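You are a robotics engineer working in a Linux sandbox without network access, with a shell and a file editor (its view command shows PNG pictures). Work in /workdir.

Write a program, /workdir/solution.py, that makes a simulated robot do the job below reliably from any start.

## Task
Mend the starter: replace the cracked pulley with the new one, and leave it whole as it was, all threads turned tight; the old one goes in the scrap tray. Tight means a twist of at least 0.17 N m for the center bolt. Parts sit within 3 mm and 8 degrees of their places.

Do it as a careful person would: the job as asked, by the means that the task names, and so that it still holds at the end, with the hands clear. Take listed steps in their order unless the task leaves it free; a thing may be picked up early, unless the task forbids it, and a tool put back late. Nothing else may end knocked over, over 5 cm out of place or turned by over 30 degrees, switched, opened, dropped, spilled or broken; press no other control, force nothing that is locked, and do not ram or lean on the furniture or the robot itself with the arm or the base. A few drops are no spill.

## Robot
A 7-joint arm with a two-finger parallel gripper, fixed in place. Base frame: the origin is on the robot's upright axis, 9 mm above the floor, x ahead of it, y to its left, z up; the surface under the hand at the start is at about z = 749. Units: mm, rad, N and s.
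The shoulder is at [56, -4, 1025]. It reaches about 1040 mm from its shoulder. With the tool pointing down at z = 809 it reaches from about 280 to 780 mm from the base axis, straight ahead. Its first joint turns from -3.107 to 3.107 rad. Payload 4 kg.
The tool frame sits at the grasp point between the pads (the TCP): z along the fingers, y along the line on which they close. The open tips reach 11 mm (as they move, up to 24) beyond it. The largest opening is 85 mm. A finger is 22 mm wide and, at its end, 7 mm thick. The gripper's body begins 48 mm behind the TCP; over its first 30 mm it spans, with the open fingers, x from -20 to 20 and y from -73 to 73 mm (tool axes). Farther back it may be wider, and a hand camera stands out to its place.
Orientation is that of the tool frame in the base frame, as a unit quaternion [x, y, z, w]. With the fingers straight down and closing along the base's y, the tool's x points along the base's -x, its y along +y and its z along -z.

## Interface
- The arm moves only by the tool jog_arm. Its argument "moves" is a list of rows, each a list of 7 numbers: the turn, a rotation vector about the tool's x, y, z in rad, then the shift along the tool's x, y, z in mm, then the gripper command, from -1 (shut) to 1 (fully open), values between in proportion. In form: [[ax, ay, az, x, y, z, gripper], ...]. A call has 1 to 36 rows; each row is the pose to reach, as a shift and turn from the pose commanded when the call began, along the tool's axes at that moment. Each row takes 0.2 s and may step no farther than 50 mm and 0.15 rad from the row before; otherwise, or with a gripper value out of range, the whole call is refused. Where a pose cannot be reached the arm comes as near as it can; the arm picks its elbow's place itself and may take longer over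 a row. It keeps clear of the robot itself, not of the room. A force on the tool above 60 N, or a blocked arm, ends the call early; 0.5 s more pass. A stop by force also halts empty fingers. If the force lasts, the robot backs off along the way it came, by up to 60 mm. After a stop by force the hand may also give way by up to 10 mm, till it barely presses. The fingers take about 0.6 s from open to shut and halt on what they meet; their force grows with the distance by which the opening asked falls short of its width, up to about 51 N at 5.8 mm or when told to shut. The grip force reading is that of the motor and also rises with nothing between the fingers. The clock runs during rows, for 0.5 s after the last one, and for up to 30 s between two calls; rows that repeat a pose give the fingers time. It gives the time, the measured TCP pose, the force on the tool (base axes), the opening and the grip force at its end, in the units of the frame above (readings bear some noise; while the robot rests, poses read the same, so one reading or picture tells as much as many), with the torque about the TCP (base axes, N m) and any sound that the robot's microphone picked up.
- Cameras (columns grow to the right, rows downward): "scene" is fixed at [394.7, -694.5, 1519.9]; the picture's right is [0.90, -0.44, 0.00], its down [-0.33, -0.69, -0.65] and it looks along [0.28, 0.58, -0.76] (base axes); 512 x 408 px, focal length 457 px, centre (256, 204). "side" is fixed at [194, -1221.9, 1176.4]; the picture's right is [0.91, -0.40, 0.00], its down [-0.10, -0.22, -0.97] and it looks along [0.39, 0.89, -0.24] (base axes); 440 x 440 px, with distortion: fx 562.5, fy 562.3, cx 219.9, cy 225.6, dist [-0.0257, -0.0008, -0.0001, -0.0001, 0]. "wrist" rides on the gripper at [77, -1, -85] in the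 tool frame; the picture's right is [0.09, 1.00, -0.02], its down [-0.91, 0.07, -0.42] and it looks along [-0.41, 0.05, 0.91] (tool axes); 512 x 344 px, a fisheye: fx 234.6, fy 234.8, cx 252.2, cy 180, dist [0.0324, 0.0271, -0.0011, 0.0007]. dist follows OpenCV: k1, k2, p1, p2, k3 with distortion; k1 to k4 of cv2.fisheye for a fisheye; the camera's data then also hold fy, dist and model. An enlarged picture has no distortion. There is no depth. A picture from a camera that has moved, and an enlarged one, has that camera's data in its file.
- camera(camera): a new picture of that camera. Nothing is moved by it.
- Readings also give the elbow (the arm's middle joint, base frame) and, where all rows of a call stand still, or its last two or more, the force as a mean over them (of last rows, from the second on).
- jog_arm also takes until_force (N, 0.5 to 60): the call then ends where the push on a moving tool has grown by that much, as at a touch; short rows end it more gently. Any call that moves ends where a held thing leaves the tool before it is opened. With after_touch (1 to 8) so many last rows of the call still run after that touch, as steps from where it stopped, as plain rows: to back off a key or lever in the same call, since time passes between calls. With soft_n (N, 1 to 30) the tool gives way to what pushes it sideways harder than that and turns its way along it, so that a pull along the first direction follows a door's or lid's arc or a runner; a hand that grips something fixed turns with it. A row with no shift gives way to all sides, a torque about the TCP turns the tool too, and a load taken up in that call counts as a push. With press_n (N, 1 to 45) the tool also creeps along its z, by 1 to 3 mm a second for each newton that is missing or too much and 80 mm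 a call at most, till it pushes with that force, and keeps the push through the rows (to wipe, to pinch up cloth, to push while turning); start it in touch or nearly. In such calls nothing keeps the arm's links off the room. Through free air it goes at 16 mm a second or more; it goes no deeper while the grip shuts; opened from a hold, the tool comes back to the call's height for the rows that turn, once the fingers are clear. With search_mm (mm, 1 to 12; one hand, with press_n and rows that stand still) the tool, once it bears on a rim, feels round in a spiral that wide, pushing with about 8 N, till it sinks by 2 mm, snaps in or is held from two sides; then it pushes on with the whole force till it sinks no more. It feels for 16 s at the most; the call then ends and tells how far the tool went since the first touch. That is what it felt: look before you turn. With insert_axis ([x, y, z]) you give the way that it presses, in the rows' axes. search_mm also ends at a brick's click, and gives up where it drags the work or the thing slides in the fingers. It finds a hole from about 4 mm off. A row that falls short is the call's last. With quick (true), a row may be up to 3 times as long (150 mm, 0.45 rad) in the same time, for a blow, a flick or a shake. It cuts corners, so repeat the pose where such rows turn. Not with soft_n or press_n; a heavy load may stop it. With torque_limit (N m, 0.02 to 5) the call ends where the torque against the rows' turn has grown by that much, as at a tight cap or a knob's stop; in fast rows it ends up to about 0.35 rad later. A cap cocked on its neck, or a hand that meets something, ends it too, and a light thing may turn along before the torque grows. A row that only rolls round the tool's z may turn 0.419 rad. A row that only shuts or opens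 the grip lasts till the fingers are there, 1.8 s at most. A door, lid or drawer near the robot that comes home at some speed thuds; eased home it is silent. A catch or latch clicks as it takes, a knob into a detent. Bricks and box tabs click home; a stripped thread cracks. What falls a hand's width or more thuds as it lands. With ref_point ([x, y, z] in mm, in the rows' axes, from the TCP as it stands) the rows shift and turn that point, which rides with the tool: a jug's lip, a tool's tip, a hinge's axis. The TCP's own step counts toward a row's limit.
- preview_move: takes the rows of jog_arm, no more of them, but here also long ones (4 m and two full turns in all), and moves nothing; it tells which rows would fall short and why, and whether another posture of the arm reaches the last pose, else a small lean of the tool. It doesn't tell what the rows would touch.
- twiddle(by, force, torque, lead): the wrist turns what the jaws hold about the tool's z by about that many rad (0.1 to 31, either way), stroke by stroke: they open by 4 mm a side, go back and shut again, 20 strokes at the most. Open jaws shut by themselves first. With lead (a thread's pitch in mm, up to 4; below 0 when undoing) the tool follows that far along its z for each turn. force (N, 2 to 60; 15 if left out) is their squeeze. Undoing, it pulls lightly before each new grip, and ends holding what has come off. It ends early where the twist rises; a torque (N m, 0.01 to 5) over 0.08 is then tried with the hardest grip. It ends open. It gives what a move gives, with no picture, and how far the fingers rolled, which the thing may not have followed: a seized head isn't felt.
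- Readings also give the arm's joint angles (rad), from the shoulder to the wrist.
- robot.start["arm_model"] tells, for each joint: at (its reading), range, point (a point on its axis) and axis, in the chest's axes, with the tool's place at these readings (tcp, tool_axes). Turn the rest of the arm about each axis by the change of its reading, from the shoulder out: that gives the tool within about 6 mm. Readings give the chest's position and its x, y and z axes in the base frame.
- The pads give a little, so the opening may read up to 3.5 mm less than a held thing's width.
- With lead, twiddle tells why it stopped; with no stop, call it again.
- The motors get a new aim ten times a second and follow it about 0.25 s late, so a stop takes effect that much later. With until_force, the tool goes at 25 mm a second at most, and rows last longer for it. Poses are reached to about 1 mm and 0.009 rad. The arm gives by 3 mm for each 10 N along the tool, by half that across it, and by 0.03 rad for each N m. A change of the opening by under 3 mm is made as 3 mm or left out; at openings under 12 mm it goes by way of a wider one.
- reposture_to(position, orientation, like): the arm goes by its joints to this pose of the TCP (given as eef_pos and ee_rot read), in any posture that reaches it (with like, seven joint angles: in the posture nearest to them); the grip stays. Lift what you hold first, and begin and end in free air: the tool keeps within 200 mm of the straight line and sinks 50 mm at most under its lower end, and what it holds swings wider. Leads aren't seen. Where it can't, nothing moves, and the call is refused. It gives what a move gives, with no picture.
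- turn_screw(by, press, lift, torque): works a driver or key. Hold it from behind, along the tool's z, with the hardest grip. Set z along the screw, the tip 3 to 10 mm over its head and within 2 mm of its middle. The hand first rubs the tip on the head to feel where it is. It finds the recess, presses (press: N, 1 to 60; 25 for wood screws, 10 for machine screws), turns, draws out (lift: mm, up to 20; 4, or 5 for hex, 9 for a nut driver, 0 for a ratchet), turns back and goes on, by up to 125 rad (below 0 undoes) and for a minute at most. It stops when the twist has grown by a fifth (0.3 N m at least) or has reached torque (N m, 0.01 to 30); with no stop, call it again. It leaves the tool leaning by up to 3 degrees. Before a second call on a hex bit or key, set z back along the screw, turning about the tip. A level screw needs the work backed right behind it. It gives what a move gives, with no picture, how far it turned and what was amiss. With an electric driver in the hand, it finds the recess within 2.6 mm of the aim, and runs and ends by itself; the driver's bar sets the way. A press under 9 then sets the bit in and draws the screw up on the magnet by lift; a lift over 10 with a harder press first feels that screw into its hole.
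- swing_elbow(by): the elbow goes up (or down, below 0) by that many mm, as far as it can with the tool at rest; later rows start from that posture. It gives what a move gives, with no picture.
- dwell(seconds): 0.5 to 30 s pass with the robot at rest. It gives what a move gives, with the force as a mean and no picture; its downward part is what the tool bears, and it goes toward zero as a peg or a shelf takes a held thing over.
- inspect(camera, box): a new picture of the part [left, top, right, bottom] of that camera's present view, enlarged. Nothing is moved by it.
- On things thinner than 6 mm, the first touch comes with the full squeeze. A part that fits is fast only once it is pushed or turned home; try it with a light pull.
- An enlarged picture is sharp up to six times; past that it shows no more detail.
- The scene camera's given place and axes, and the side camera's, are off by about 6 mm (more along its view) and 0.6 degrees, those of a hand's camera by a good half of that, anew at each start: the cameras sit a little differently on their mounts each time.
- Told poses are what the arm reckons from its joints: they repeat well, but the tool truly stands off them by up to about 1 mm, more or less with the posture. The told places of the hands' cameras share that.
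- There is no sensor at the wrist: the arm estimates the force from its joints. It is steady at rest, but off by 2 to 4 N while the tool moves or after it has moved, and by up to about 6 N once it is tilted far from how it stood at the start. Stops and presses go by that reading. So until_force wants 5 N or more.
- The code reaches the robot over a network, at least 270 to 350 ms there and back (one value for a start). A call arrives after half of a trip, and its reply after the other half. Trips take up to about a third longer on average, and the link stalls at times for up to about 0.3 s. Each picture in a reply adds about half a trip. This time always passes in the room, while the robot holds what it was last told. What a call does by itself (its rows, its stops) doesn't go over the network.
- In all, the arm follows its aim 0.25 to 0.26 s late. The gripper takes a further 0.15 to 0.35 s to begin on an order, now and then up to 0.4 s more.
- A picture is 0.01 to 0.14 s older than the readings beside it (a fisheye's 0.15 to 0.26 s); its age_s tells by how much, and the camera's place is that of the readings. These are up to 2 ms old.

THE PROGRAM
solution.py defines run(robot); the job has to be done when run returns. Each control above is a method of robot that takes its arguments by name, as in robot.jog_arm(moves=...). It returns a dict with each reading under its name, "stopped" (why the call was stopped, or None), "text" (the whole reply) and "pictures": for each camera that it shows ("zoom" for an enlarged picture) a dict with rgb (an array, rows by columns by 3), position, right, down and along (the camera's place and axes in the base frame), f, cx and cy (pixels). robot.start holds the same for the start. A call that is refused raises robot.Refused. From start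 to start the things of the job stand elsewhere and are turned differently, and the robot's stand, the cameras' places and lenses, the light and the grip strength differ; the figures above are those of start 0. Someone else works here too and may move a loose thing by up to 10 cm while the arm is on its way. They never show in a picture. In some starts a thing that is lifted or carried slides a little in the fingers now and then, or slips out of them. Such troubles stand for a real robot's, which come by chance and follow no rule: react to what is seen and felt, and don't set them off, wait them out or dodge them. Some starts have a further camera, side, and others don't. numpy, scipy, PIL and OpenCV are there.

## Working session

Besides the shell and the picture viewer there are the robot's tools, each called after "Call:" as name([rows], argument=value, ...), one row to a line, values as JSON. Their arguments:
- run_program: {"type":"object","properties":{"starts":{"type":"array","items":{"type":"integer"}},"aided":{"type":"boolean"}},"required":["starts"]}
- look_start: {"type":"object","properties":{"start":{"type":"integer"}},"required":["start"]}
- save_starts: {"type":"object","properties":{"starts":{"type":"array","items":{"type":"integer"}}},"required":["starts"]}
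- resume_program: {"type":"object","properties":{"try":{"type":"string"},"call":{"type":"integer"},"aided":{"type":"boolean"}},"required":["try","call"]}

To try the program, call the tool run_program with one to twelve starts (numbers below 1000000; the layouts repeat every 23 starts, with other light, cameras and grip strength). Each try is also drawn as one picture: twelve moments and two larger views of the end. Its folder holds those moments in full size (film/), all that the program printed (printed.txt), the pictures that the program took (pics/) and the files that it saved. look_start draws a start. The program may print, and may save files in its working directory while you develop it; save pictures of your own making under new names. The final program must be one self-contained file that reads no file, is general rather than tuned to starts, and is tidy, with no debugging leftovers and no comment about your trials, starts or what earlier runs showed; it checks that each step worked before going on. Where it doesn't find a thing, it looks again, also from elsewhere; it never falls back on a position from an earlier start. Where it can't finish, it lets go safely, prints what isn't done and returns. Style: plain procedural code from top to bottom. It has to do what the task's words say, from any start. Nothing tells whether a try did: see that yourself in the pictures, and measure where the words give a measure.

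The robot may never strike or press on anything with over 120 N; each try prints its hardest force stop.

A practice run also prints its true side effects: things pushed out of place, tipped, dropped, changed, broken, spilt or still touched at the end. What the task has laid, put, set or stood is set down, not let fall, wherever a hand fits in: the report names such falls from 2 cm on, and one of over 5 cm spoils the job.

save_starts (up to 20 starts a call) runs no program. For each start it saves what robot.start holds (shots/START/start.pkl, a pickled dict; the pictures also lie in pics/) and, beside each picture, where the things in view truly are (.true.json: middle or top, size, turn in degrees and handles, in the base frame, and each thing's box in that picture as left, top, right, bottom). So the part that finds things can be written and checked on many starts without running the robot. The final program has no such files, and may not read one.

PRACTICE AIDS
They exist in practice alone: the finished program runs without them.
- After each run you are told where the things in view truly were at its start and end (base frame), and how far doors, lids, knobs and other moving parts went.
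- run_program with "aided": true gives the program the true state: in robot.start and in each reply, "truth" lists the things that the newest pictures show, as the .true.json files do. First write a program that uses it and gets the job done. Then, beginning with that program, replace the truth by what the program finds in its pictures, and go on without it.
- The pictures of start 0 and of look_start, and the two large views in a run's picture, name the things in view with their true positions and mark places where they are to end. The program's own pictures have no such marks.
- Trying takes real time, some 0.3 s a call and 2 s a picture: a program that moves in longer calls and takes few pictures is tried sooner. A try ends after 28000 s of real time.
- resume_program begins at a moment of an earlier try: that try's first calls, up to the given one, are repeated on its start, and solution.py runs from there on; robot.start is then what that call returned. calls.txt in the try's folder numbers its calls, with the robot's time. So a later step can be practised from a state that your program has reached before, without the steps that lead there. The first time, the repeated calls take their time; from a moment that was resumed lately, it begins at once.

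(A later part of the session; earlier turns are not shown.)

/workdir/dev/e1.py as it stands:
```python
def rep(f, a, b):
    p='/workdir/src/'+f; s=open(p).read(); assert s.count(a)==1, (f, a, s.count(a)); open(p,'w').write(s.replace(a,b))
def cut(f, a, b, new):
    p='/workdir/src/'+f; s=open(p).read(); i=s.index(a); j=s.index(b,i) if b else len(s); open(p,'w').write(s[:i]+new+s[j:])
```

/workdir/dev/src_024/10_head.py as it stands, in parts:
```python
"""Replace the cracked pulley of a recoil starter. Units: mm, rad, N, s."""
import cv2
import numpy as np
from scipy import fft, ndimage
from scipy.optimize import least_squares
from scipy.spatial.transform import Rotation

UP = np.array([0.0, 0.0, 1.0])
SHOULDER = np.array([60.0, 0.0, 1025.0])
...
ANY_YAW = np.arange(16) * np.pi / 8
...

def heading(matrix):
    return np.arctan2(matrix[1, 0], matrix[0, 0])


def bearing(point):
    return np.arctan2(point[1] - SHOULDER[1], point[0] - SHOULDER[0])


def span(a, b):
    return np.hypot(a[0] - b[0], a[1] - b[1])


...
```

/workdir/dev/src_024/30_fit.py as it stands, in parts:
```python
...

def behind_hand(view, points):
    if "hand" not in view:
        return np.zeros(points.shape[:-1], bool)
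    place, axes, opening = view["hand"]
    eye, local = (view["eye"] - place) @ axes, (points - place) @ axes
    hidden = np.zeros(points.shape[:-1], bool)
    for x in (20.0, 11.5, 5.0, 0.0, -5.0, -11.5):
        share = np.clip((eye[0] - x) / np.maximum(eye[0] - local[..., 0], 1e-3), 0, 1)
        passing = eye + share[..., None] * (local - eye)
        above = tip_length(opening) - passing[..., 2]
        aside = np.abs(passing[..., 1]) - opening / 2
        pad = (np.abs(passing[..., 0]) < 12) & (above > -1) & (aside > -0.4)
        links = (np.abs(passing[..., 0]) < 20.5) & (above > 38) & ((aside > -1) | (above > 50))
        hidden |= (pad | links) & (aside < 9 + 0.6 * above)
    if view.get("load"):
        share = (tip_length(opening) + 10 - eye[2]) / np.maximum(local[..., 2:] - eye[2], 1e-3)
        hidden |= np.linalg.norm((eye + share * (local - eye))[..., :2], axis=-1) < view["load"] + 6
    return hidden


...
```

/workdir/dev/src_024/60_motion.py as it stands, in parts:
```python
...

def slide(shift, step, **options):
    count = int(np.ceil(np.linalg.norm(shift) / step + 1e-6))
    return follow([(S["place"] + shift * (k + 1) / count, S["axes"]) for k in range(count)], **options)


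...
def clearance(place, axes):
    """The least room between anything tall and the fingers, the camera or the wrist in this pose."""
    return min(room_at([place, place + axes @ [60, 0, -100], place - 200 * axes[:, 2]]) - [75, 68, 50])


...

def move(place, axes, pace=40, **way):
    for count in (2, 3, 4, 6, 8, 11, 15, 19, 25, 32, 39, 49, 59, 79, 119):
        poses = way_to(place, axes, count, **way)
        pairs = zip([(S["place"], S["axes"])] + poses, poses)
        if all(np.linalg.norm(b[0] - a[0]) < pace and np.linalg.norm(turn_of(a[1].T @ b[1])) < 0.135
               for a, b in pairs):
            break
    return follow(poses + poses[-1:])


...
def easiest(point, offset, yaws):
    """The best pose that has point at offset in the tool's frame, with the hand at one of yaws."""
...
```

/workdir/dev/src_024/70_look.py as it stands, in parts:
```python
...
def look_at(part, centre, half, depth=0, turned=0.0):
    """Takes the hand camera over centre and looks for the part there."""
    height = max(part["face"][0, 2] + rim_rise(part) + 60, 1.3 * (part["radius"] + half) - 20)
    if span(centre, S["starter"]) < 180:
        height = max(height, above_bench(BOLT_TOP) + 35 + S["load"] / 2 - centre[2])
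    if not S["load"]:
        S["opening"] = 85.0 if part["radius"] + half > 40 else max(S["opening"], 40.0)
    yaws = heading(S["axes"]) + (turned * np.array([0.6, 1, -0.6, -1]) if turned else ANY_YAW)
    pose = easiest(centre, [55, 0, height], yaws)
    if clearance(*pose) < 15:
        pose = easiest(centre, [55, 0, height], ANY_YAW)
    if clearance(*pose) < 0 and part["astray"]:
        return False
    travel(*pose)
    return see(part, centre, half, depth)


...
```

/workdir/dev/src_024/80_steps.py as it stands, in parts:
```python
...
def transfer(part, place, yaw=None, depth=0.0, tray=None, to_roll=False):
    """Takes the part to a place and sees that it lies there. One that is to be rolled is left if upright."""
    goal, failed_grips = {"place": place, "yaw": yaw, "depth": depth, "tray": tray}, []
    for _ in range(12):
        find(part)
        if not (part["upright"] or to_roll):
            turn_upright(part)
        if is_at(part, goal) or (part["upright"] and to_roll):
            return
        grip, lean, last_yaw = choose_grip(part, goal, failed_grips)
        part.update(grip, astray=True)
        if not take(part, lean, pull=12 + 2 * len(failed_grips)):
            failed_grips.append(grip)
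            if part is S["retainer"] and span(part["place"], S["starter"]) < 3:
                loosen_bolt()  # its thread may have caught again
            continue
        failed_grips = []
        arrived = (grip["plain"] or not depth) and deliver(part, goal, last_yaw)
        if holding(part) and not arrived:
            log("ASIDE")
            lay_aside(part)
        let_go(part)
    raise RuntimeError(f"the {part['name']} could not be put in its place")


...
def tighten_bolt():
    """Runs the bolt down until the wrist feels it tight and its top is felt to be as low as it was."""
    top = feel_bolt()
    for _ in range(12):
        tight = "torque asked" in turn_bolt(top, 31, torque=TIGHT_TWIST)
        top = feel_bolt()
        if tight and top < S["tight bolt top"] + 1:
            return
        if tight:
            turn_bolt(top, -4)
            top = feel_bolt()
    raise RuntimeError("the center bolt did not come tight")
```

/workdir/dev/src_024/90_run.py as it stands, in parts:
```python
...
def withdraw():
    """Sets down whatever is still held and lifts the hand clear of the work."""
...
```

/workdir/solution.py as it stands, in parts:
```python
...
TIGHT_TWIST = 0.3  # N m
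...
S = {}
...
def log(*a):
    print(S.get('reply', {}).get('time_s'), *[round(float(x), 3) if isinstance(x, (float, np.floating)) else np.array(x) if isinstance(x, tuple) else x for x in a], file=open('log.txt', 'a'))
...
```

Call:
run_program(starts=[143,144,145,146,147,148,149,150,151,152,153,154], aided=true)

```text
start 143: the program ran to its end; ended at 1082 s after 376 calls; force stops 0; side effects: none; picture: runs/025_start143/film.png
truly, at the start (base frame, mm): new pulley middle [614.0, 350.0, 735.0], turned 138.0 degrees; starter pawl middle [655.0, 76.0, 766.0], turned -85.0 degrees; starter pawl middle [643.0, 148.0, 766.0], turned 95.0 degrees; pawl retainer middle [649.0, 112.0, 781.0], turned -85.0 degrees; center bolt middle [649.0, 112.0, 785.0], turned -85.0 degrees; cracked pulley middle [649.0, 112.0, 759.0], turned -85.0 degrees; scrap tray top [574.0, -142.0, 724.0], turned -106.0 degrees; chain lube can middle [426.0, 241.0, 812.0], turned 65.0 degrees
truly, at the end (base frame, mm): new pulley middle [649.0, 112.0, 759.0], turned 96.0 degrees; starter pawl middle [656.0, 77.0, 766.0], turned -84.0 degrees; starter pawl middle [643.0, 148.0, 766.0], turned 96.0 degrees; pawl retainer middle [649.0, 113.0, 781.0], turned -85.0 degrees; center bolt middle [649.0, 112.0, 785.0], turned -32.0 degrees; cracked pulley middle [574.0, -141.0, 739.0], turned -158.0 degrees; scrap tray top [574.0, -142.0, 724.0], turned -106.0 degrees; scrap tray middle [574.0, -142.0, 731.0], turned -106.0 degrees; chain lube can middle [426.0, 241.0, 812.0], turned 65.0 degrees; paint can middle [774.0, -425.0, 803.0], turned -48.0 degrees; leaflet middle [910.0, 83.0, 858.0], turned -92.0 degrees
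truly, parts that move: brown parts box lid flap turns from 90 (shut) to 0 (open) degrees: 0 at the start, 0 to 0 on the way, 0 at the end
The starter is mended and the cracked pulley lies in the scrap tray.

start 144: the program ran to its end; ended at 1153 s after 368 calls; force stops 0; side effects: none; picture: runs/025_start144/film.png
truly, at the start (base frame, mm): new pulley middle [627.0, 31.0, 722.0], turned -121.0 degrees; starter pawl middle [635.0, -386.0, 754.0], turned -95.0 degrees; starter pawl middle [636.0, -313.0, 754.0], turned 85.0 degrees; pawl retainer middle [636.0, -349.0, 769.0], turned -95.0 degrees; center bolt middle [636.0, -349.0, 773.0], turned -95.0 degrees; cracked pulley middle [636.0, -349.0, 747.0], turned -95.0 degrees; scrap tray top [561.0, -573.0, 710.0], turned -102.0 degrees; spark plug middle [613.0, 301.0, 754.0], turned -95.0 degrees
truly, at the end (base frame, mm): new pulley middle [636.0, -349.0, 747.0], turned -95.0 degrees; starter pawl middle [636.0, -386.0, 754.0], turned -96.0 degrees; starter pawl middle [637.0, -313.0, 754.0], turned 84.0 degrees; pawl retainer middle [636.0, -349.0, 769.0], turned -95.0 degrees; center bolt middle [636.0, -349.0, 773.0], turned -101.0 degrees; cracked pulley middle [561.0, -573.0, 726.0], turned -112.0 degrees; scrap tray top [561.0, -573.0, 710.0], turned -102.0 degrees; scrap tray middle [561.0, -573.0, 718.0], turned -102.0 degrees; leaflet middle [878.0, -309.0, 832.0], turned -97.0 degrees
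The starter is mended and the cracked pulley lies in the scrap tray.

start 145: the program ran to its end; ended at 1231 s after 381 calls; force stops 0; side effects: none; picture: runs/025_start145/film.png
truly, at the start (base frame, mm): new pulley middle [203.0, -665.0, 743.0], turned 97.0 degrees; starter pawl middle [429.0, -573.0, 777.0], turned -139.0 degrees; starter pawl middle [479.0, -523.0, 777.0], turned 41.0 degrees; pawl retainer middle [454.0, -548.0, 793.0], turned -139.0 degrees; center bolt middle [454.0, -548.0, 798.0], turned -139.0 degrees; cracked pulley middle [454.0, -548.0, 770.0], turned -139.0 degrees; scrap tray top [646.0, -334.0, 731.0], turned -117.0 degrees; brake fluid bottle middle [442.0, -126.0, 844.0], turned 31.0 degrees; scrap tray middle [646.0, -334.0, 738.0], turned -117.0 degrees
truly, at the end (base frame, mm): new pulley middle [454.0, -548.0, 770.0], turned -140.0 degrees; starter pawl middle [429.0, -572.0, 777.0], turned -140.0 degrees; starter pawl middle [479.0, -523.0, 777.0], turned 40.0 degrees; pawl retainer middle [454.0, -548.0, 793.0], turned -139.0 degrees; center bolt middle [454.0, -548.0, 798.0], turned -15.0 degrees; cracked pulley middle [646.0, -334.0, 747.0], turned -135.0 degrees; scrap tray top [646.0, -334.0, 731.0], turned -117.0 degrees; scrap tray middle [646.0, -334.0, 738.0], turned -117.0 degrees; brake fluid bottle middle [442.0, -126.0, 844.0], turned 31.0 degrees; cover gasket middle [957.0, -169.0, 740.0], turned -139.0 degrees
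The starter is mended and the cracked pulley lies in the scrap tray.

start 146: the program ran to its end; ended at 1258 s after 386 calls; force stops 0; side effects: none; picture: runs/025_start146/film.png
truly, at the start (base frame, mm): new pulley middle [675.0, 22.0, 676.0], turned 31.0 degrees; starter pawl middle [688.0, -300.0, 704.0], turned -88.0 degrees; starter pawl middle [681.0, -236.0, 704.0], turned 92.0 degrees; pawl retainer middle [685.0, -268.0, 718.0], turned -88.0 degrees; center bolt middle [685.0, -268.0, 722.0], turned -88.0 degrees; cracked pulley middle [685.0, -268.0, 699.0], turned -88.0 degrees; scrap tray top [625.0, -461.0, 667.0], turned -76.0 degrees; chain lube can middle [371.0, -379.0, 744.0], turned -108.0 degrees
truly, at the end (base frame, mm): new pulley middle [685.0, -268.0, 699.0], turned -88.0 degrees; starter pawl middle [688.0, -300.0, 704.0], turned -88.0 degrees; starter pawl middle [681.0, -237.0, 704.0], turned 92.0 degrees; pawl retainer middle [685.0, -268.0, 718.0], turned -88.0 degrees; center bolt middle [685.0, -268.0, 722.0], turned 38.0 degrees; cracked pulley middle [624.0, -460.0, 680.0], turned -91.0 degrees; scrap tray top [625.0, -461.0, 667.0], turned -76.0 degrees; scrap tray middle [625.0, -461.0, 673.0], turned -76.0 degrees; chain lube can middle [371.0, -379.0, 744.0], turned -108.0 degrees; spray can middle [570.0, -666.0, 755.0], turned 78.0 degrees; leaflet middle [912.0, -373.0, 786.0], turned -87.0 degrees
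The starter is mended and the cracked pulley lies in the scrap tray.

start 147: the program ran to its end; ended at 1087 s after 361 calls; force stops 0; side effects: none; picture: runs/025_start147/film.png
truly, at the start (base frame, mm): new pulley middle [626.0, 105.0, 822.0], turned -101.0 degrees; starter pawl middle [734.0, -189.0, 855.0], turned -76.0 degrees; starter pawl middle [712.0, -121.0, 855.0], turned 104.0 degrees; pawl retainer middle [723.0, -155.0, 871.0], turned -76.0 degrees; center bolt middle [723.0, -155.0, 876.0], turned -76.0 degrees; cracked pulley middle [723.0, -155.0, 848.0], turned -76.0 degrees; scrap tray top [613.0, -379.0, 811.0], turned -94.0 degrees; mineral spirits bottle middle [528.0, -130.0, 935.0], turned 67.0 degrees; scrap tray middle [613.0, -379.0, 818.0], turned -94.0 degrees
truly, at the end (base frame, mm): new pulley middle [723.0, -156.0, 848.0], turned -77.0 degrees; starter pawl middle [734.0, -190.0, 855.0], turned -76.0 degrees; starter pawl middle [712.0, -121.0, 855.0], turned 104.0 degrees; pawl retainer middle [722.0, -155.0, 871.0], turned -76.0 degrees; center bolt middle [723.0, -155.0, 876.0], turned 41.0 degrees; cracked pulley middle [614.0, -379.0, 826.0], turned -90.0 degrees; scrap tray top [613.0, -379.0, 811.0], turned -94.0 degrees; scrap tray middle [613.0, -379.0, 818.0], turned -94.0 degrees; mineral spirits bottle middle [528.0, -130.0, 935.0], turned 67.0 degrees; paint can middle [768.0, -663.0, 889.0], turned -84.0 degrees
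The starter is mended and the cracked pulley lies in the scrap tray.

start 148: the program ran to its end; ended at 1218 s after 385 calls; force stops 0; side effects: none; picture: runs/025_start148/film.png
truly, at the start (base frame, mm): new pulley middle [467.0, -447.0, 655.0], turned -46.0 degrees; starter pawl middle [572.0, -313.0, 685.0], turned -95.0 degrees; starter pawl middle [573.0, -243.0, 685.0], turned 85.0 degrees; pawl retainer middle [572.0, -278.0, 700.0], turned -95.0 degrees; center bolt middle [572.0, -278.0, 704.0], turned -95.0 degrees; cracked pulley middle [572.0, -278.0, 679.0], turned -95.0 degrees; scrap tray top [581.0, -2.0, 644.0], turned -89.0 degrees; spray bottle middle [307.0, -303.0, 765.0], turned 18.0 degrees; paint can middle [288.0, -561.0, 714.0], turned -158.0 degrees
truly, at the end (base frame, mm): new pulley middle [573.0, -278.0, 679.0], turned -94.0 degrees; starter pawl middle [573.0, -314.0, 685.0], turned -95.0 degrees; starter pawl middle [572.0, -244.0, 685.0], turned 85.0 degrees; pawl retainer middle [573.0, -278.0, 700.0], turned -95.0 degrees; center bolt middle [572.0, -278.0, 704.0], turned -75.0 degrees; cracked pulley middle [582.0, -2.0, 659.0], turned -68.0 degrees; scrap tray top [581.0, -2.0, 644.0], turned -89.0 degrees; scrap tray middle [581.0, -2.0, 651.0], turned -89.0 degrees; cover gasket middle [658.0, 275.0, 649.0], turned -95.0 degrees; spark plug middle [539.0, 354.0, 683.0], turned -95.0 degrees; spray bottle middle [307.0, -303.0, 765.0], turned 18.0 degrees; cover bolt middle [542.0, 397.0, 660.0], turned -95.0 degrees
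The starter is mended and the cracked pulley lies in the scrap tray.

start 149: the program ran to its end; ended at 1047 s after 374 calls; force stops 0; side effects: none; picture: runs/025_start149/film.png
truly, at the start (base frame, mm): new pulley middle [656.0, 207.0, 807.0], turned 89.0 degrees; starter pawl middle [672.0, -125.0, 839.0], turned -79.0 degrees; starter pawl middle [652.0, -51.0, 839.0], turned 101.0 degrees; pawl retainer middle [662.0, -88.0, 855.0], turned -79.0 degrees; center bolt middle [662.0, -88.0, 859.0], turned -79.0 degrees; cracked pulley middle [662.0, -88.0, 833.0], turned -79.0 degrees; scrap tray top [704.0, -341.0, 796.0], turned -54.0 degrees; paint can middle [429.0, 24.0, 872.0], turned 41.0 degrees; spray can middle [446.0, -152.0, 893.0], turned -150.0 degrees
truly, at the end (base frame, mm): new pulley middle [662.0, -88.0, 833.0], turned 101.0 degrees; starter pawl middle [672.0, -124.0, 839.0], turned -79.0 degrees; starter pawl middle [652.0, -51.0, 839.0], turned 101.0 degrees; pawl retainer middle [662.0, -88.0, 855.0], turned -79.0 degrees; center bolt middle [662.0, -88.0, 859.0], turned 45.0 degrees; cracked pulley middle [703.0, -341.0, 811.0], turned -90.0 degrees; scrap tray top [704.0, -341.0, 796.0], turned -54.0 degrees; scrap tray middle [704.0, -341.0, 803.0], turned -54.0 degrees; spray can middle [446.0, -152.0, 893.0], turned -150.0 degrees; paint can middle [429.0, 24.0, 872.0], turned 41.0 degrees
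The starter is mended and the cracked pulley lies in the scrap tray.

start 150: the program ran to its end; ended at 1059 s after 360 calls; force stops 0; side effects: none; picture: runs/025_start150/film.png
truly, at the start (base frame, mm): new pulley middle [493.0, -314.0, 747.0], turned -18.0 degrees; starter pawl middle [357.0, -556.0, 777.0], turned -129.0 degrees; starter pawl middle [396.0, -500.0, 777.0], turned 51.0 degrees; pawl retainer middle [377.0, -528.0, 791.0], turned -129.0 degrees; center bolt middle [377.0, -528.0, 795.0], turned -129.0 degrees; cracked pulley middle [377.0, -528.0, 770.0], turned -129.0 degrees; scrap tray top [230.0, -662.0, 737.0], turned -144.0 degrees; brake fluid bottle middle [220.0, -389.0, 838.0], turned -43.0 degrees
truly, at the end (base frame, mm): new pulley middle [377.0, -528.0, 770.0], turned -129.0 degrees; starter pawl middle [358.0, -555.0, 777.0], turned -128.0 degrees; starter pawl middle [396.0, -500.0, 777.0], turned 52.0 degrees; pawl retainer middle [376.0, -528.0, 791.0], turned -129.0 degrees; center bolt middle [377.0, -528.0, 795.0], turned -108.0 degrees; cracked pulley middle [230.0, -661.0, 751.0], turned -132.0 degrees; scrap tray top [230.0, -662.0, 737.0], turned -144.0 degrees; scrap tray middle [230.0, -662.0, 743.0], turned -144.0 degrees; brake fluid bottle middle [220.0, -389.0, 838.0], turned -43.0 degrees; leaflet middle [504.0, -722.0, 856.0], turned -134.0 degrees
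The starter is mended and the cracked pulley lies in the scrap tray.

start 151: the program ran to its end; ended at 1224 s after 384 calls; force stops 0; side effects: none; picture: runs/025_start151/film.png
truly, at the start (base frame, mm): new pulley middle [680.0, -255.0, 794.0], turned 158.0 degrees; starter pawl middle [744.0, -116.0, 826.0], turned -79.0 degrees; starter pawl middle [724.0, -45.0, 826.0], turned 101.0 degrees; pawl retainer middle [734.0, -81.0, 841.0], turned -79.0 degrees; center bolt middle [734.0, -81.0, 845.0], turned -79.0 degrees; cracked pulley middle [734.0, -81.0, 819.0], turned -79.0 degrees; scrap tray top [699.0, 297.0, 783.0], turned -53.0 degrees; scrap tray middle [699.0, 297.0, 790.0], turned -53.0 degrees; spark plug middle [497.0, 614.0, 833.0], turned -79.0 degrees; mineral spirits bottle middle [500.0, -59.0, 910.0], turned -58.0 degrees; cover gasket middle [655.0, 561.0, 793.0], turned -79.0 degrees; cover bolt middle [488.0, 659.0, 803.0], turned -79.0 degrees
truly, at the end (base frame, mm): new pulley middle [734.0, -81.0, 819.0], turned 102.0 degrees; starter pawl middle [745.0, -116.0, 826.0], turned -79.0 degrees; starter pawl middle [724.0, -45.0, 826.0], turned 102.0 degrees; pawl retainer middle [734.0, -80.0, 841.0], turned -81.0 degrees; center bolt middle [734.0, -81.0, 845.0], turned -37.0 degrees; cracked pulley middle [700.0, 299.0, 798.0], turned -45.0 degrees; scrap tray top [699.0, 297.0, 783.0], turned -53.0 degrees; scrap tray middle [699.0, 297.0, 790.0], turned -53.0 degrees; cover gasket middle [655.0, 561.0, 793.0], turned -79.0 degrees; mineral spirits bottle middle [500.0, -59.0, 910.0], turned -58.0 degrees; chain lube can middle [997.0, 380.0, 872.0], turned 143.0 degrees; spark plug middle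 [497.0, 614.0, 833.0], turned -79.0 degrees
The starter is mended and the cracked pulley lies in the scrap tray.

start 152: the program ran to its end; ended at 1551 s after 489 calls; force stops 0; side effects: none; picture: runs/025_start152/film.png
truly, at the start (base frame, mm): new pulley middle [304.0, -477.0, 753.0], turned -85.0 degrees; starter pawl middle [544.0, -439.0, 784.0], turned -102.0 degrees; starter pawl middle [553.0, -369.0, 784.0], turned 78.0 degrees; pawl retainer middle [548.0, -404.0, 799.0], turned -102.0 degrees; center bolt middle [548.0, -404.0, 803.0], turned -102.0 degrees; cracked pulley middle [548.0, -404.0, 778.0], turned -102.0 degrees; scrap tray top [713.0, -98.0, 742.0], turned -73.0 degrees; scrap tray middle [713.0, -98.0, 749.0], turned -73.0 degrees; cover gasket middle [698.0, 146.0, 747.0], turned -102.0 degrees; spark plug middle [596.0, 235.0, 786.0], turned -102.0 degrees
truly, at the end (base frame, mm): new pulley middle [549.0, -404.0, 778.0], turned -101.0 degrees; starter pawl middle [545.0, -438.0, 784.0], turned -101.0 degrees; starter pawl middle [553.0, -369.0, 784.0], turned 79.0 degrees; pawl retainer middle [549.0, -405.0, 799.0], turned -101.0 degrees; center bolt middle [548.0, -404.0, 803.0], turned -64.0 degrees; cracked pulley middle [713.0, -97.0, 757.0], turned -73.0 degrees; scrap tray top [713.0, -98.0, 742.0], turned -73.0 degrees; scrap tray middle [713.0, -98.0, 749.0], turned -73.0 degrees; cover gasket middle [698.0, 146.0, 747.0], turned -102.0 degrees; spark plug middle [596.0, 235.0, 786.0], turned -102.0 degrees; cover bolt middle [605.0, 280.0, 760.0], turned -102.0 degrees
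The starter is mended and the cracked pulley lies in the scrap tray.

start 153: the program ran to its end; ended at 1154 s after 378 calls; force stops 0; side effects: none; picture: runs/025_start153/film.png
truly, at the start (base frame, mm): new pulley middle [377.0, -425.0, 711.0], turned -98.0 degrees; starter pawl middle [602.0, -387.0, 743.0], turned -104.0 degrees; starter pawl middle [615.0, -314.0, 743.0], turned 76.0 degrees; pawl retainer middle [609.0, -350.0, 759.0], turned -104.0 degrees; center bolt middle [609.0, -350.0, 763.0], turned -104.0 degrees; cracked pulley middle [609.0, -350.0, 736.0], turned -104.0 degrees; scrap tray top [661.0, -100.0, 699.0], turned -98.0 degrees; spark plug socket middle [365.0, -124.0, 742.0], turned 136.0 degrees; scrap tray middle [661.0, -100.0, 706.0], turned -98.0 degrees
truly, at the end (base frame, mm): new pulley middle [609.0, -351.0, 736.0], turned -104.0 degrees; starter pawl middle [603.0, -388.0, 743.0], turned -105.0 degrees; starter pawl middle [615.0, -314.0, 743.0], turned 75.0 degrees; pawl retainer middle [609.0, -350.0, 759.0], turned -105.0 degrees; center bolt middle [609.0, -350.0, 763.0], turned 39.0 degrees; cracked pulley middle [661.0, -100.0, 715.0], turned -90.0 degrees; scrap tray top [661.0, -100.0, 699.0], turned -98.0 degrees; scrap tray middle [661.0, -100.0, 706.0], turned -98.0 degrees; spark plug socket middle [365.0, -124.0, 742.0], turned 136.0 degrees; leaflet middle [858.0, -391.0, 824.0], turned -104.0 degrees; cover gasket middle [790.0, 209.0, 708.0], turned -104.0 degrees
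The starter is mended and the cracked pulley lies in the scrap tray.

start 154: the program ran to its end; ended at 1085 s after 377 calls; force stops 0; side effects: none; picture: runs/025_start154/film.png
truly, at the start (base frame, mm): new pulley middle [358.0, -307.0, 672.0], turned -84.0 degrees; starter pawl middle [573.0, -318.0, 700.0], turned -102.0 degrees; starter pawl middle [581.0, -253.0, 700.0], turned 78.0 degrees; pawl retainer middle [577.0, -285.0, 714.0], turned -102.0 degrees; center bolt middle [577.0, -285.0, 718.0], turned -102.0 degrees; cracked pulley middle [577.0, -285.0, 695.0], turned -102.0 degrees; scrap tray top [579.0, -39.0, 662.0], turned -88.0 degrees; leaflet middle [747.0, -449.0, 780.0], turned -107.0 degrees; scrap tray middle [579.0, -39.0, 668.0], turned -88.0 degrees
truly, at the end (base frame, mm): new pulley middle [577.0, -285.0, 695.0], turned -102.0 degrees; starter pawl middle [573.0, -318.0, 700.0], turned -102.0 degrees; starter pawl middle [582.0, -253.0, 700.0], turned 78.0 degrees; pawl retainer middle [577.0, -285.0, 714.0], turned -101.0 degrees; center bolt middle [577.0, -285.0, 718.0], turned 37.0 degrees; cracked pulley middle [580.0, -39.0, 675.0], turned -46.0 degrees; scrap tray top [579.0, -39.0, 662.0], turned -88.0 degrees; scrap tray middle [579.0, -39.0, 668.0], turned -88.0 degrees; cover gasket middle [727.0, 252.0, 669.0], turned -102.0 degrees; spark plug middle [611.0, 347.0, 703.0], turned -102.0 degrees
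The starter is mended and the cracked pulley lies in the scrap tray.
```

```bash
cd /workdir; python3 dev/sum.py 025 | cut -c1-700
```

```text
143 OK :: cal4/3 h0.977 s1.036 off |ret |spr |fir #17slid |sec |old |new |fir L4 p0:4 p2:-0 |sec |spr |ret TIGHT |old <1025.8'stopped in row 5: the held thing left the tool; the commanded pose is now the measured one'] [544.2, -337.0, > SEAR |old
144 OK :: cal4/5 h1.019 s1.043 off |ret |spr |fir |sec |old |new |fir L10 p0:10 p2:1 |sec |spr |ret TIGHT |old
145 OK :: cal4/6 h1.077 s0.999 off |ret |spr #13spr=0.58 #13slid |fir |sec |old |new L23 p0:9 p2:-2 |fir |sec |spr L-2 |ret TIGHT |old
146 OK :: cal4/5 h0.886 s0.917 off |ret |spr |fir |sec |old |new L20 p0:20 p2:-1 |fir L9 p0:3 p2:0 |sec L9 p0:9 p2:-0 |spr |ret TIGHT ROOM 2 |old
147 OK :: cal4/7 h1.05 s1.019 off |ret |spr |fir |sec |old |new |fir |sec |spr |ret TIGHT |old
148 OK :: cal4/3 h0.969 s0.995 off |ret |spr |fir |sec |old |new |fir L9 p0:4 p2:-1 |sec L9 p0:5 p2:-0 |spr |ret TIGHT |old <1159.3'stopped in row 9: the held thing left the tool; the commanded pose is now the measured one'] [378.1, 27.2, 72> SEAR |old
149 OK :: cal4/5 h1.032 s1.082 off |ret |spr |fir |sec |old |new |fir L4 p0:0 |sec |spr |ret TIGHT |old
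150 OK :: cal4/7 h0.945 s0.964 off |ret |spr |fir |sec |old |new |fir |sec |spr |ret TIGHT |old
151 OK :: cal4/4 h1.014 s1.048 off |ret |spr |fir |sec |old |new |fir |sec L1 p0:1 |spr |ret L2 p0:2 p2:2 p3.5:0 TIGHT |old
152 OK :: cal4/2 h0.978 s1.01 off |ret |spr |fir |sec |old |new |fir(W0.0) STUCK SEAR #32fir=0.0 |fir <769.3'stopped in row 8: the held thing left the tool; the commanded pose is now the measured one'] [416.9, -241.8, > SEAR |fir <818.4'stopped in row 12: the held thing left the tool; the commanded pose is now the measured one'] [495.5, -309.2,> SEAR |fir |fir ROLLED 43.2 None SEAR |fir ROLLED 43.5 None SEAR |fir |sec L11 p0:11 p2:2 p3.5:1 |spr |ret TIGHT |old
153 OK :: cal4/2 h1.034 s1.065 off |ret |spr |fir |sec |old |new |fir |sec L1 p0:1 |spr |ret TIGHT |old
154 OK :: cal4/2 h0.904 s0.935 off |ret |spr |fir |sec L-2 |old #28new=0.0 #29new=0.0 SEAR |new L35 p0:24 p2:-2 |fir L9 p0:1 |sec |spr |ret TIGHT |old
```

```bash
cd /workdir/dev; python3 - <<'E'
from e1 import *
rep('70_look.py','''        pose = easiest(centre, [55, 0, height], ANY_YAW)
''','''        poses = [easiest(centre, [55, aside, height], ANY_YAW) for aside in (0, 25, -25)]
        pose = max(poses, key=lambda pose: min(clearance(*pose), 15))
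''')
rep('10_head.py','''"""Replace the cracked pulley of a recoil starter. Units: mm, rad, N, s."""
''','''"""Replace the cracked pulley of a recoil starter. Units: mm, rad, N, s.

The robot surveys the bench, measures the starter by sight and touch, and undoes the center bolt. It lays the
retainer (with the bolt in it), the spring, the pawls and the cracked pulley on free spots of the bench, fits
the new pulley, puts the rest back, tightens the bolt and lays the cracked pulley in the scrap tray. Each part
is looked at before it is taken and after it is set down; one that has gone astray is searched for.
"""
''')
rep('10_head.py','''S = {}
''','''S = {}  # all that is known so far: the hand's pose and aim, the starter's measures, the bench and each part
''')
rep('10_head.py','''def heading(matrix):
''','''def heading(matrix):
    """The direction, seen from above, in which the x axis points."""
''')
rep('10_head.py','''def bearing(point):
''','''def bearing(point):
    """The direction, seen from above, from the shoulder to a point."""
''')
rep('10_head.py','''def span(a, b):
''','''def span(a, b):
    """The distance along the bench."""
''')
rep('30_fit.py','''def behind_hand(view, points):
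''','''def behind_hand(view, points):
    """Which points are hidden from the hand camera by the fingers or by what they hold."""
''')
rep('80_steps.py','''    """Takes the part to a place and sees that it lies there. One that is to be rolled is left if upright."""
''','''    """Takes the part to a place, again if need be, until it is seen to lie there.

    One that is only taken there to be rolled is left as soon as it is upright.
    """
''')
rep('60_motion.py','''def move(place, axes, pace=40, **way):
''','''def move(place, axes, pace=40, **way):
    """Takes the tool to a pose in rows no longer than pace. Tells whether it got there."""
''')
rep('60_motion.py','''def slide(shift, step, **options):
''','''def slide(shift, step, **options):
    """Shifts the tool in a straight line, by step in each row. Tells whether it went all the way."""
''')
E
cd ..; dev/final.sh; python3 -m pyflakes solution.py 2>&1 | head; python3 - <<'E'
import ast,re,collections
src=open('/workdir/solution.py').read(); t=ast.parse(src)
names=collections.Counter(n.id for n in ast.walk(t) if isinstance(n,ast.Name) and isinstance(n.ctx,ast.Load))
for n in t.body:
    if isinstance(n,ast.FunctionDef):
        if not names[n.name]: print('unused',n.name)
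        st={x.id for x in ast.walk(n) if isinstance(x,ast.Name) and isinstance(x.ctx,ast.Store)}|{a.arg for a in n.args.args}
        ld={x.id for x in ast.walk(n) if isinstance(x,ast.Name) and isinstance(x.ctx,ast.Load)}
        if st-ld-{'_'}: print(n.name,st-ld)
    elif isinstance(n,ast.Assign):
        for x in ast.walk(n.targets[0]):
            if isinstance(x,ast.Name) and not names[x.id]: print('unused',x.id)
keys=collections.Counter(re.findall(r'"([a-z_ ]+)"',src)); print([k for k,v in keys.items() if v==1 and len(k)<16])
E
grep -n "#" solution.py | grep -v "^.*# -----"; sed -n '/^def withdraw/,$p' solution.py
```

```text
1358 solution.py
python3.13: No module named pyflakes
ring_score {'score'}
unused run
['right', 'down', 'along', 'position', 'fy', 'cx', 'cy', 'fisheye', 'patches', 'nearest', 'eef_pos', 'ee_rot', 'joint angles', 'press_n', 'zoom', 'shapes', 'view', 'covered', 'bare', 'scene', 'bumps', 'length', 'still held', 'come off', 'torque asked']
16:SHORTEST_ARM, LONGEST_ARM = 290.0, 726.0  # from the shoulder to the wrist
17:HAND = 310.0  # from the wrist to the TCP
20:LEAN_BACK, LEAN_FORWARD, LEAN_FAR_FORWARD = 1.0, -0.3, -0.8  # for rolling a part over
22:# Levels of the usual starter above the bench. The one at hand is measured and they are scaled to it.
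24:PULLEY_FACE = 15.6  # above its own underside
26:TIGHT_TWIST = 0.3  # N m
29:S = {}  # all that is known so far: the hand's pose and aim, the starter's measures, the bench and each part
116:# An outline has one row per point: x, y, z, the level outward normal, and when it shows
117:# (0 always, 1 on a wall that faces the camera, -1 on one that faces away).
481:# A part's origin is the middle of its underside. Its face is the level piece of its outline that a search
482:# looks for, period the turn after which it looks the same (0 if it is round), and its bumps are further
483:# points on which a finger could land.
973:# A goal has a place, a yaw (None where any will do), the depth to which the part slides on there,
974:# and the tray if it lies in that.
1206:                loosen_bolt()  # its thread may have caught again
def withdraw():
    """Sets down whatever is still held and lifts the hand clear of the work."""
    if S["load"]:
        lay_aside(S["last taken"])
        let_go(S["last taken"])
    if "grid" in S:
        travel(*easiest(at(S["place"], max(S["place"][2], above_bench(220))), np.zeros(3), [heading(S["axes"])]))


def run(robot):
    S.clear()
    S.update({"robot": robot, "opening": 85.0, "load": 0, "height": 1.0, "camera error": np.zeros(6),
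              "spots taken": []})
    note(robot.start)
    lens = view_of(robot.start["pictures"]["wrist"])
    S["lens"] = dict(lens, eye=(lens["eye"] - S["place"]) @ S["axes"], axes=S["axes"].T @ lens["axes"])
    steps = [(measure_bench, "finding the parts"),
             (loosen_bolt, "undoing the center bolt"),
             (take_apart, "taking off the retainer, the spring, the pawls and the cracked pulley"),
             (fit_new_pulley, "fitting the new pulley"),
             (put_together, "putting the pawls, the spring and the retainer back"),
             (tighten_bolt, "tightening the center bolt"),
             (scrap_old_pulley, "laying the cracked pulley in the scrap tray")]
    try:
        while steps:
            steps[0][0]()
            steps.pop(0)
        print("The starter is mended and the cracked pulley lies in the scrap tray.")
    except Exception as trouble:
        print(f"Stopped, because {trouble}. Not done:", "; ".join(name for _, name in steps))
    try:
        withdraw()
    except Exception as trouble:
        print(f"The hand could not be drawn back, because {trouble}.")
```

```bash
cd /workdir/dev; python3 - <<'E'
from e1 import *
cut('90_run.py','''    try:
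        while steps:''','''    try:
        withdraw()''','''    for number, (step, _) in enumerate(steps):
        try:
            step()
        except Exception as trouble:
            log("TROUBLE", __import__("traceback").format_exc())
            print(f"Stopped, because {trouble}. Not done:", "; ".join(name for _, name in steps[number:]))
            break
    else:
        print("The starter is mended and the cracked pulley lies in the scrap tray.")
''')
rep('80_steps.py','''        if tight and top < S["tight bolt top"] + 1:
''','''        if tight and top < S["tight bolt top"] + 1:
            print(f"The center bolt is down and has taken a twist of {TIGHT_TWIST} N m.")
''')
E
cd ..; dev/final.sh; grep -h "torque asked" runs/025_start14[345]/log.txt | cut -c1-330; md5sum solution.py
```

```text
1360 solution.py
986.0   note ['fingers rolled: 3.892', 'strokes: 4', 'stopped: the twist at the wrist rose to the torque asked for'] [648.6, 112.0, 814.8] 21.6
1076.7   note ['fingers rolled: 13.875', 'strokes: 7', 'stopped: the twist at the wrist rose to the torque asked for'] [635.0, -349.4, 803.6] 22.0
1149.5   note ['fingers rolled: 12.217', 'strokes: 6', 'stopped: the twist at the wrist rose to the torque asked for'] [454.0, -547.5, 827.8] 23.7
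89cc7cf4b44fbd98e8877df5cc1744e9  solution.py
```

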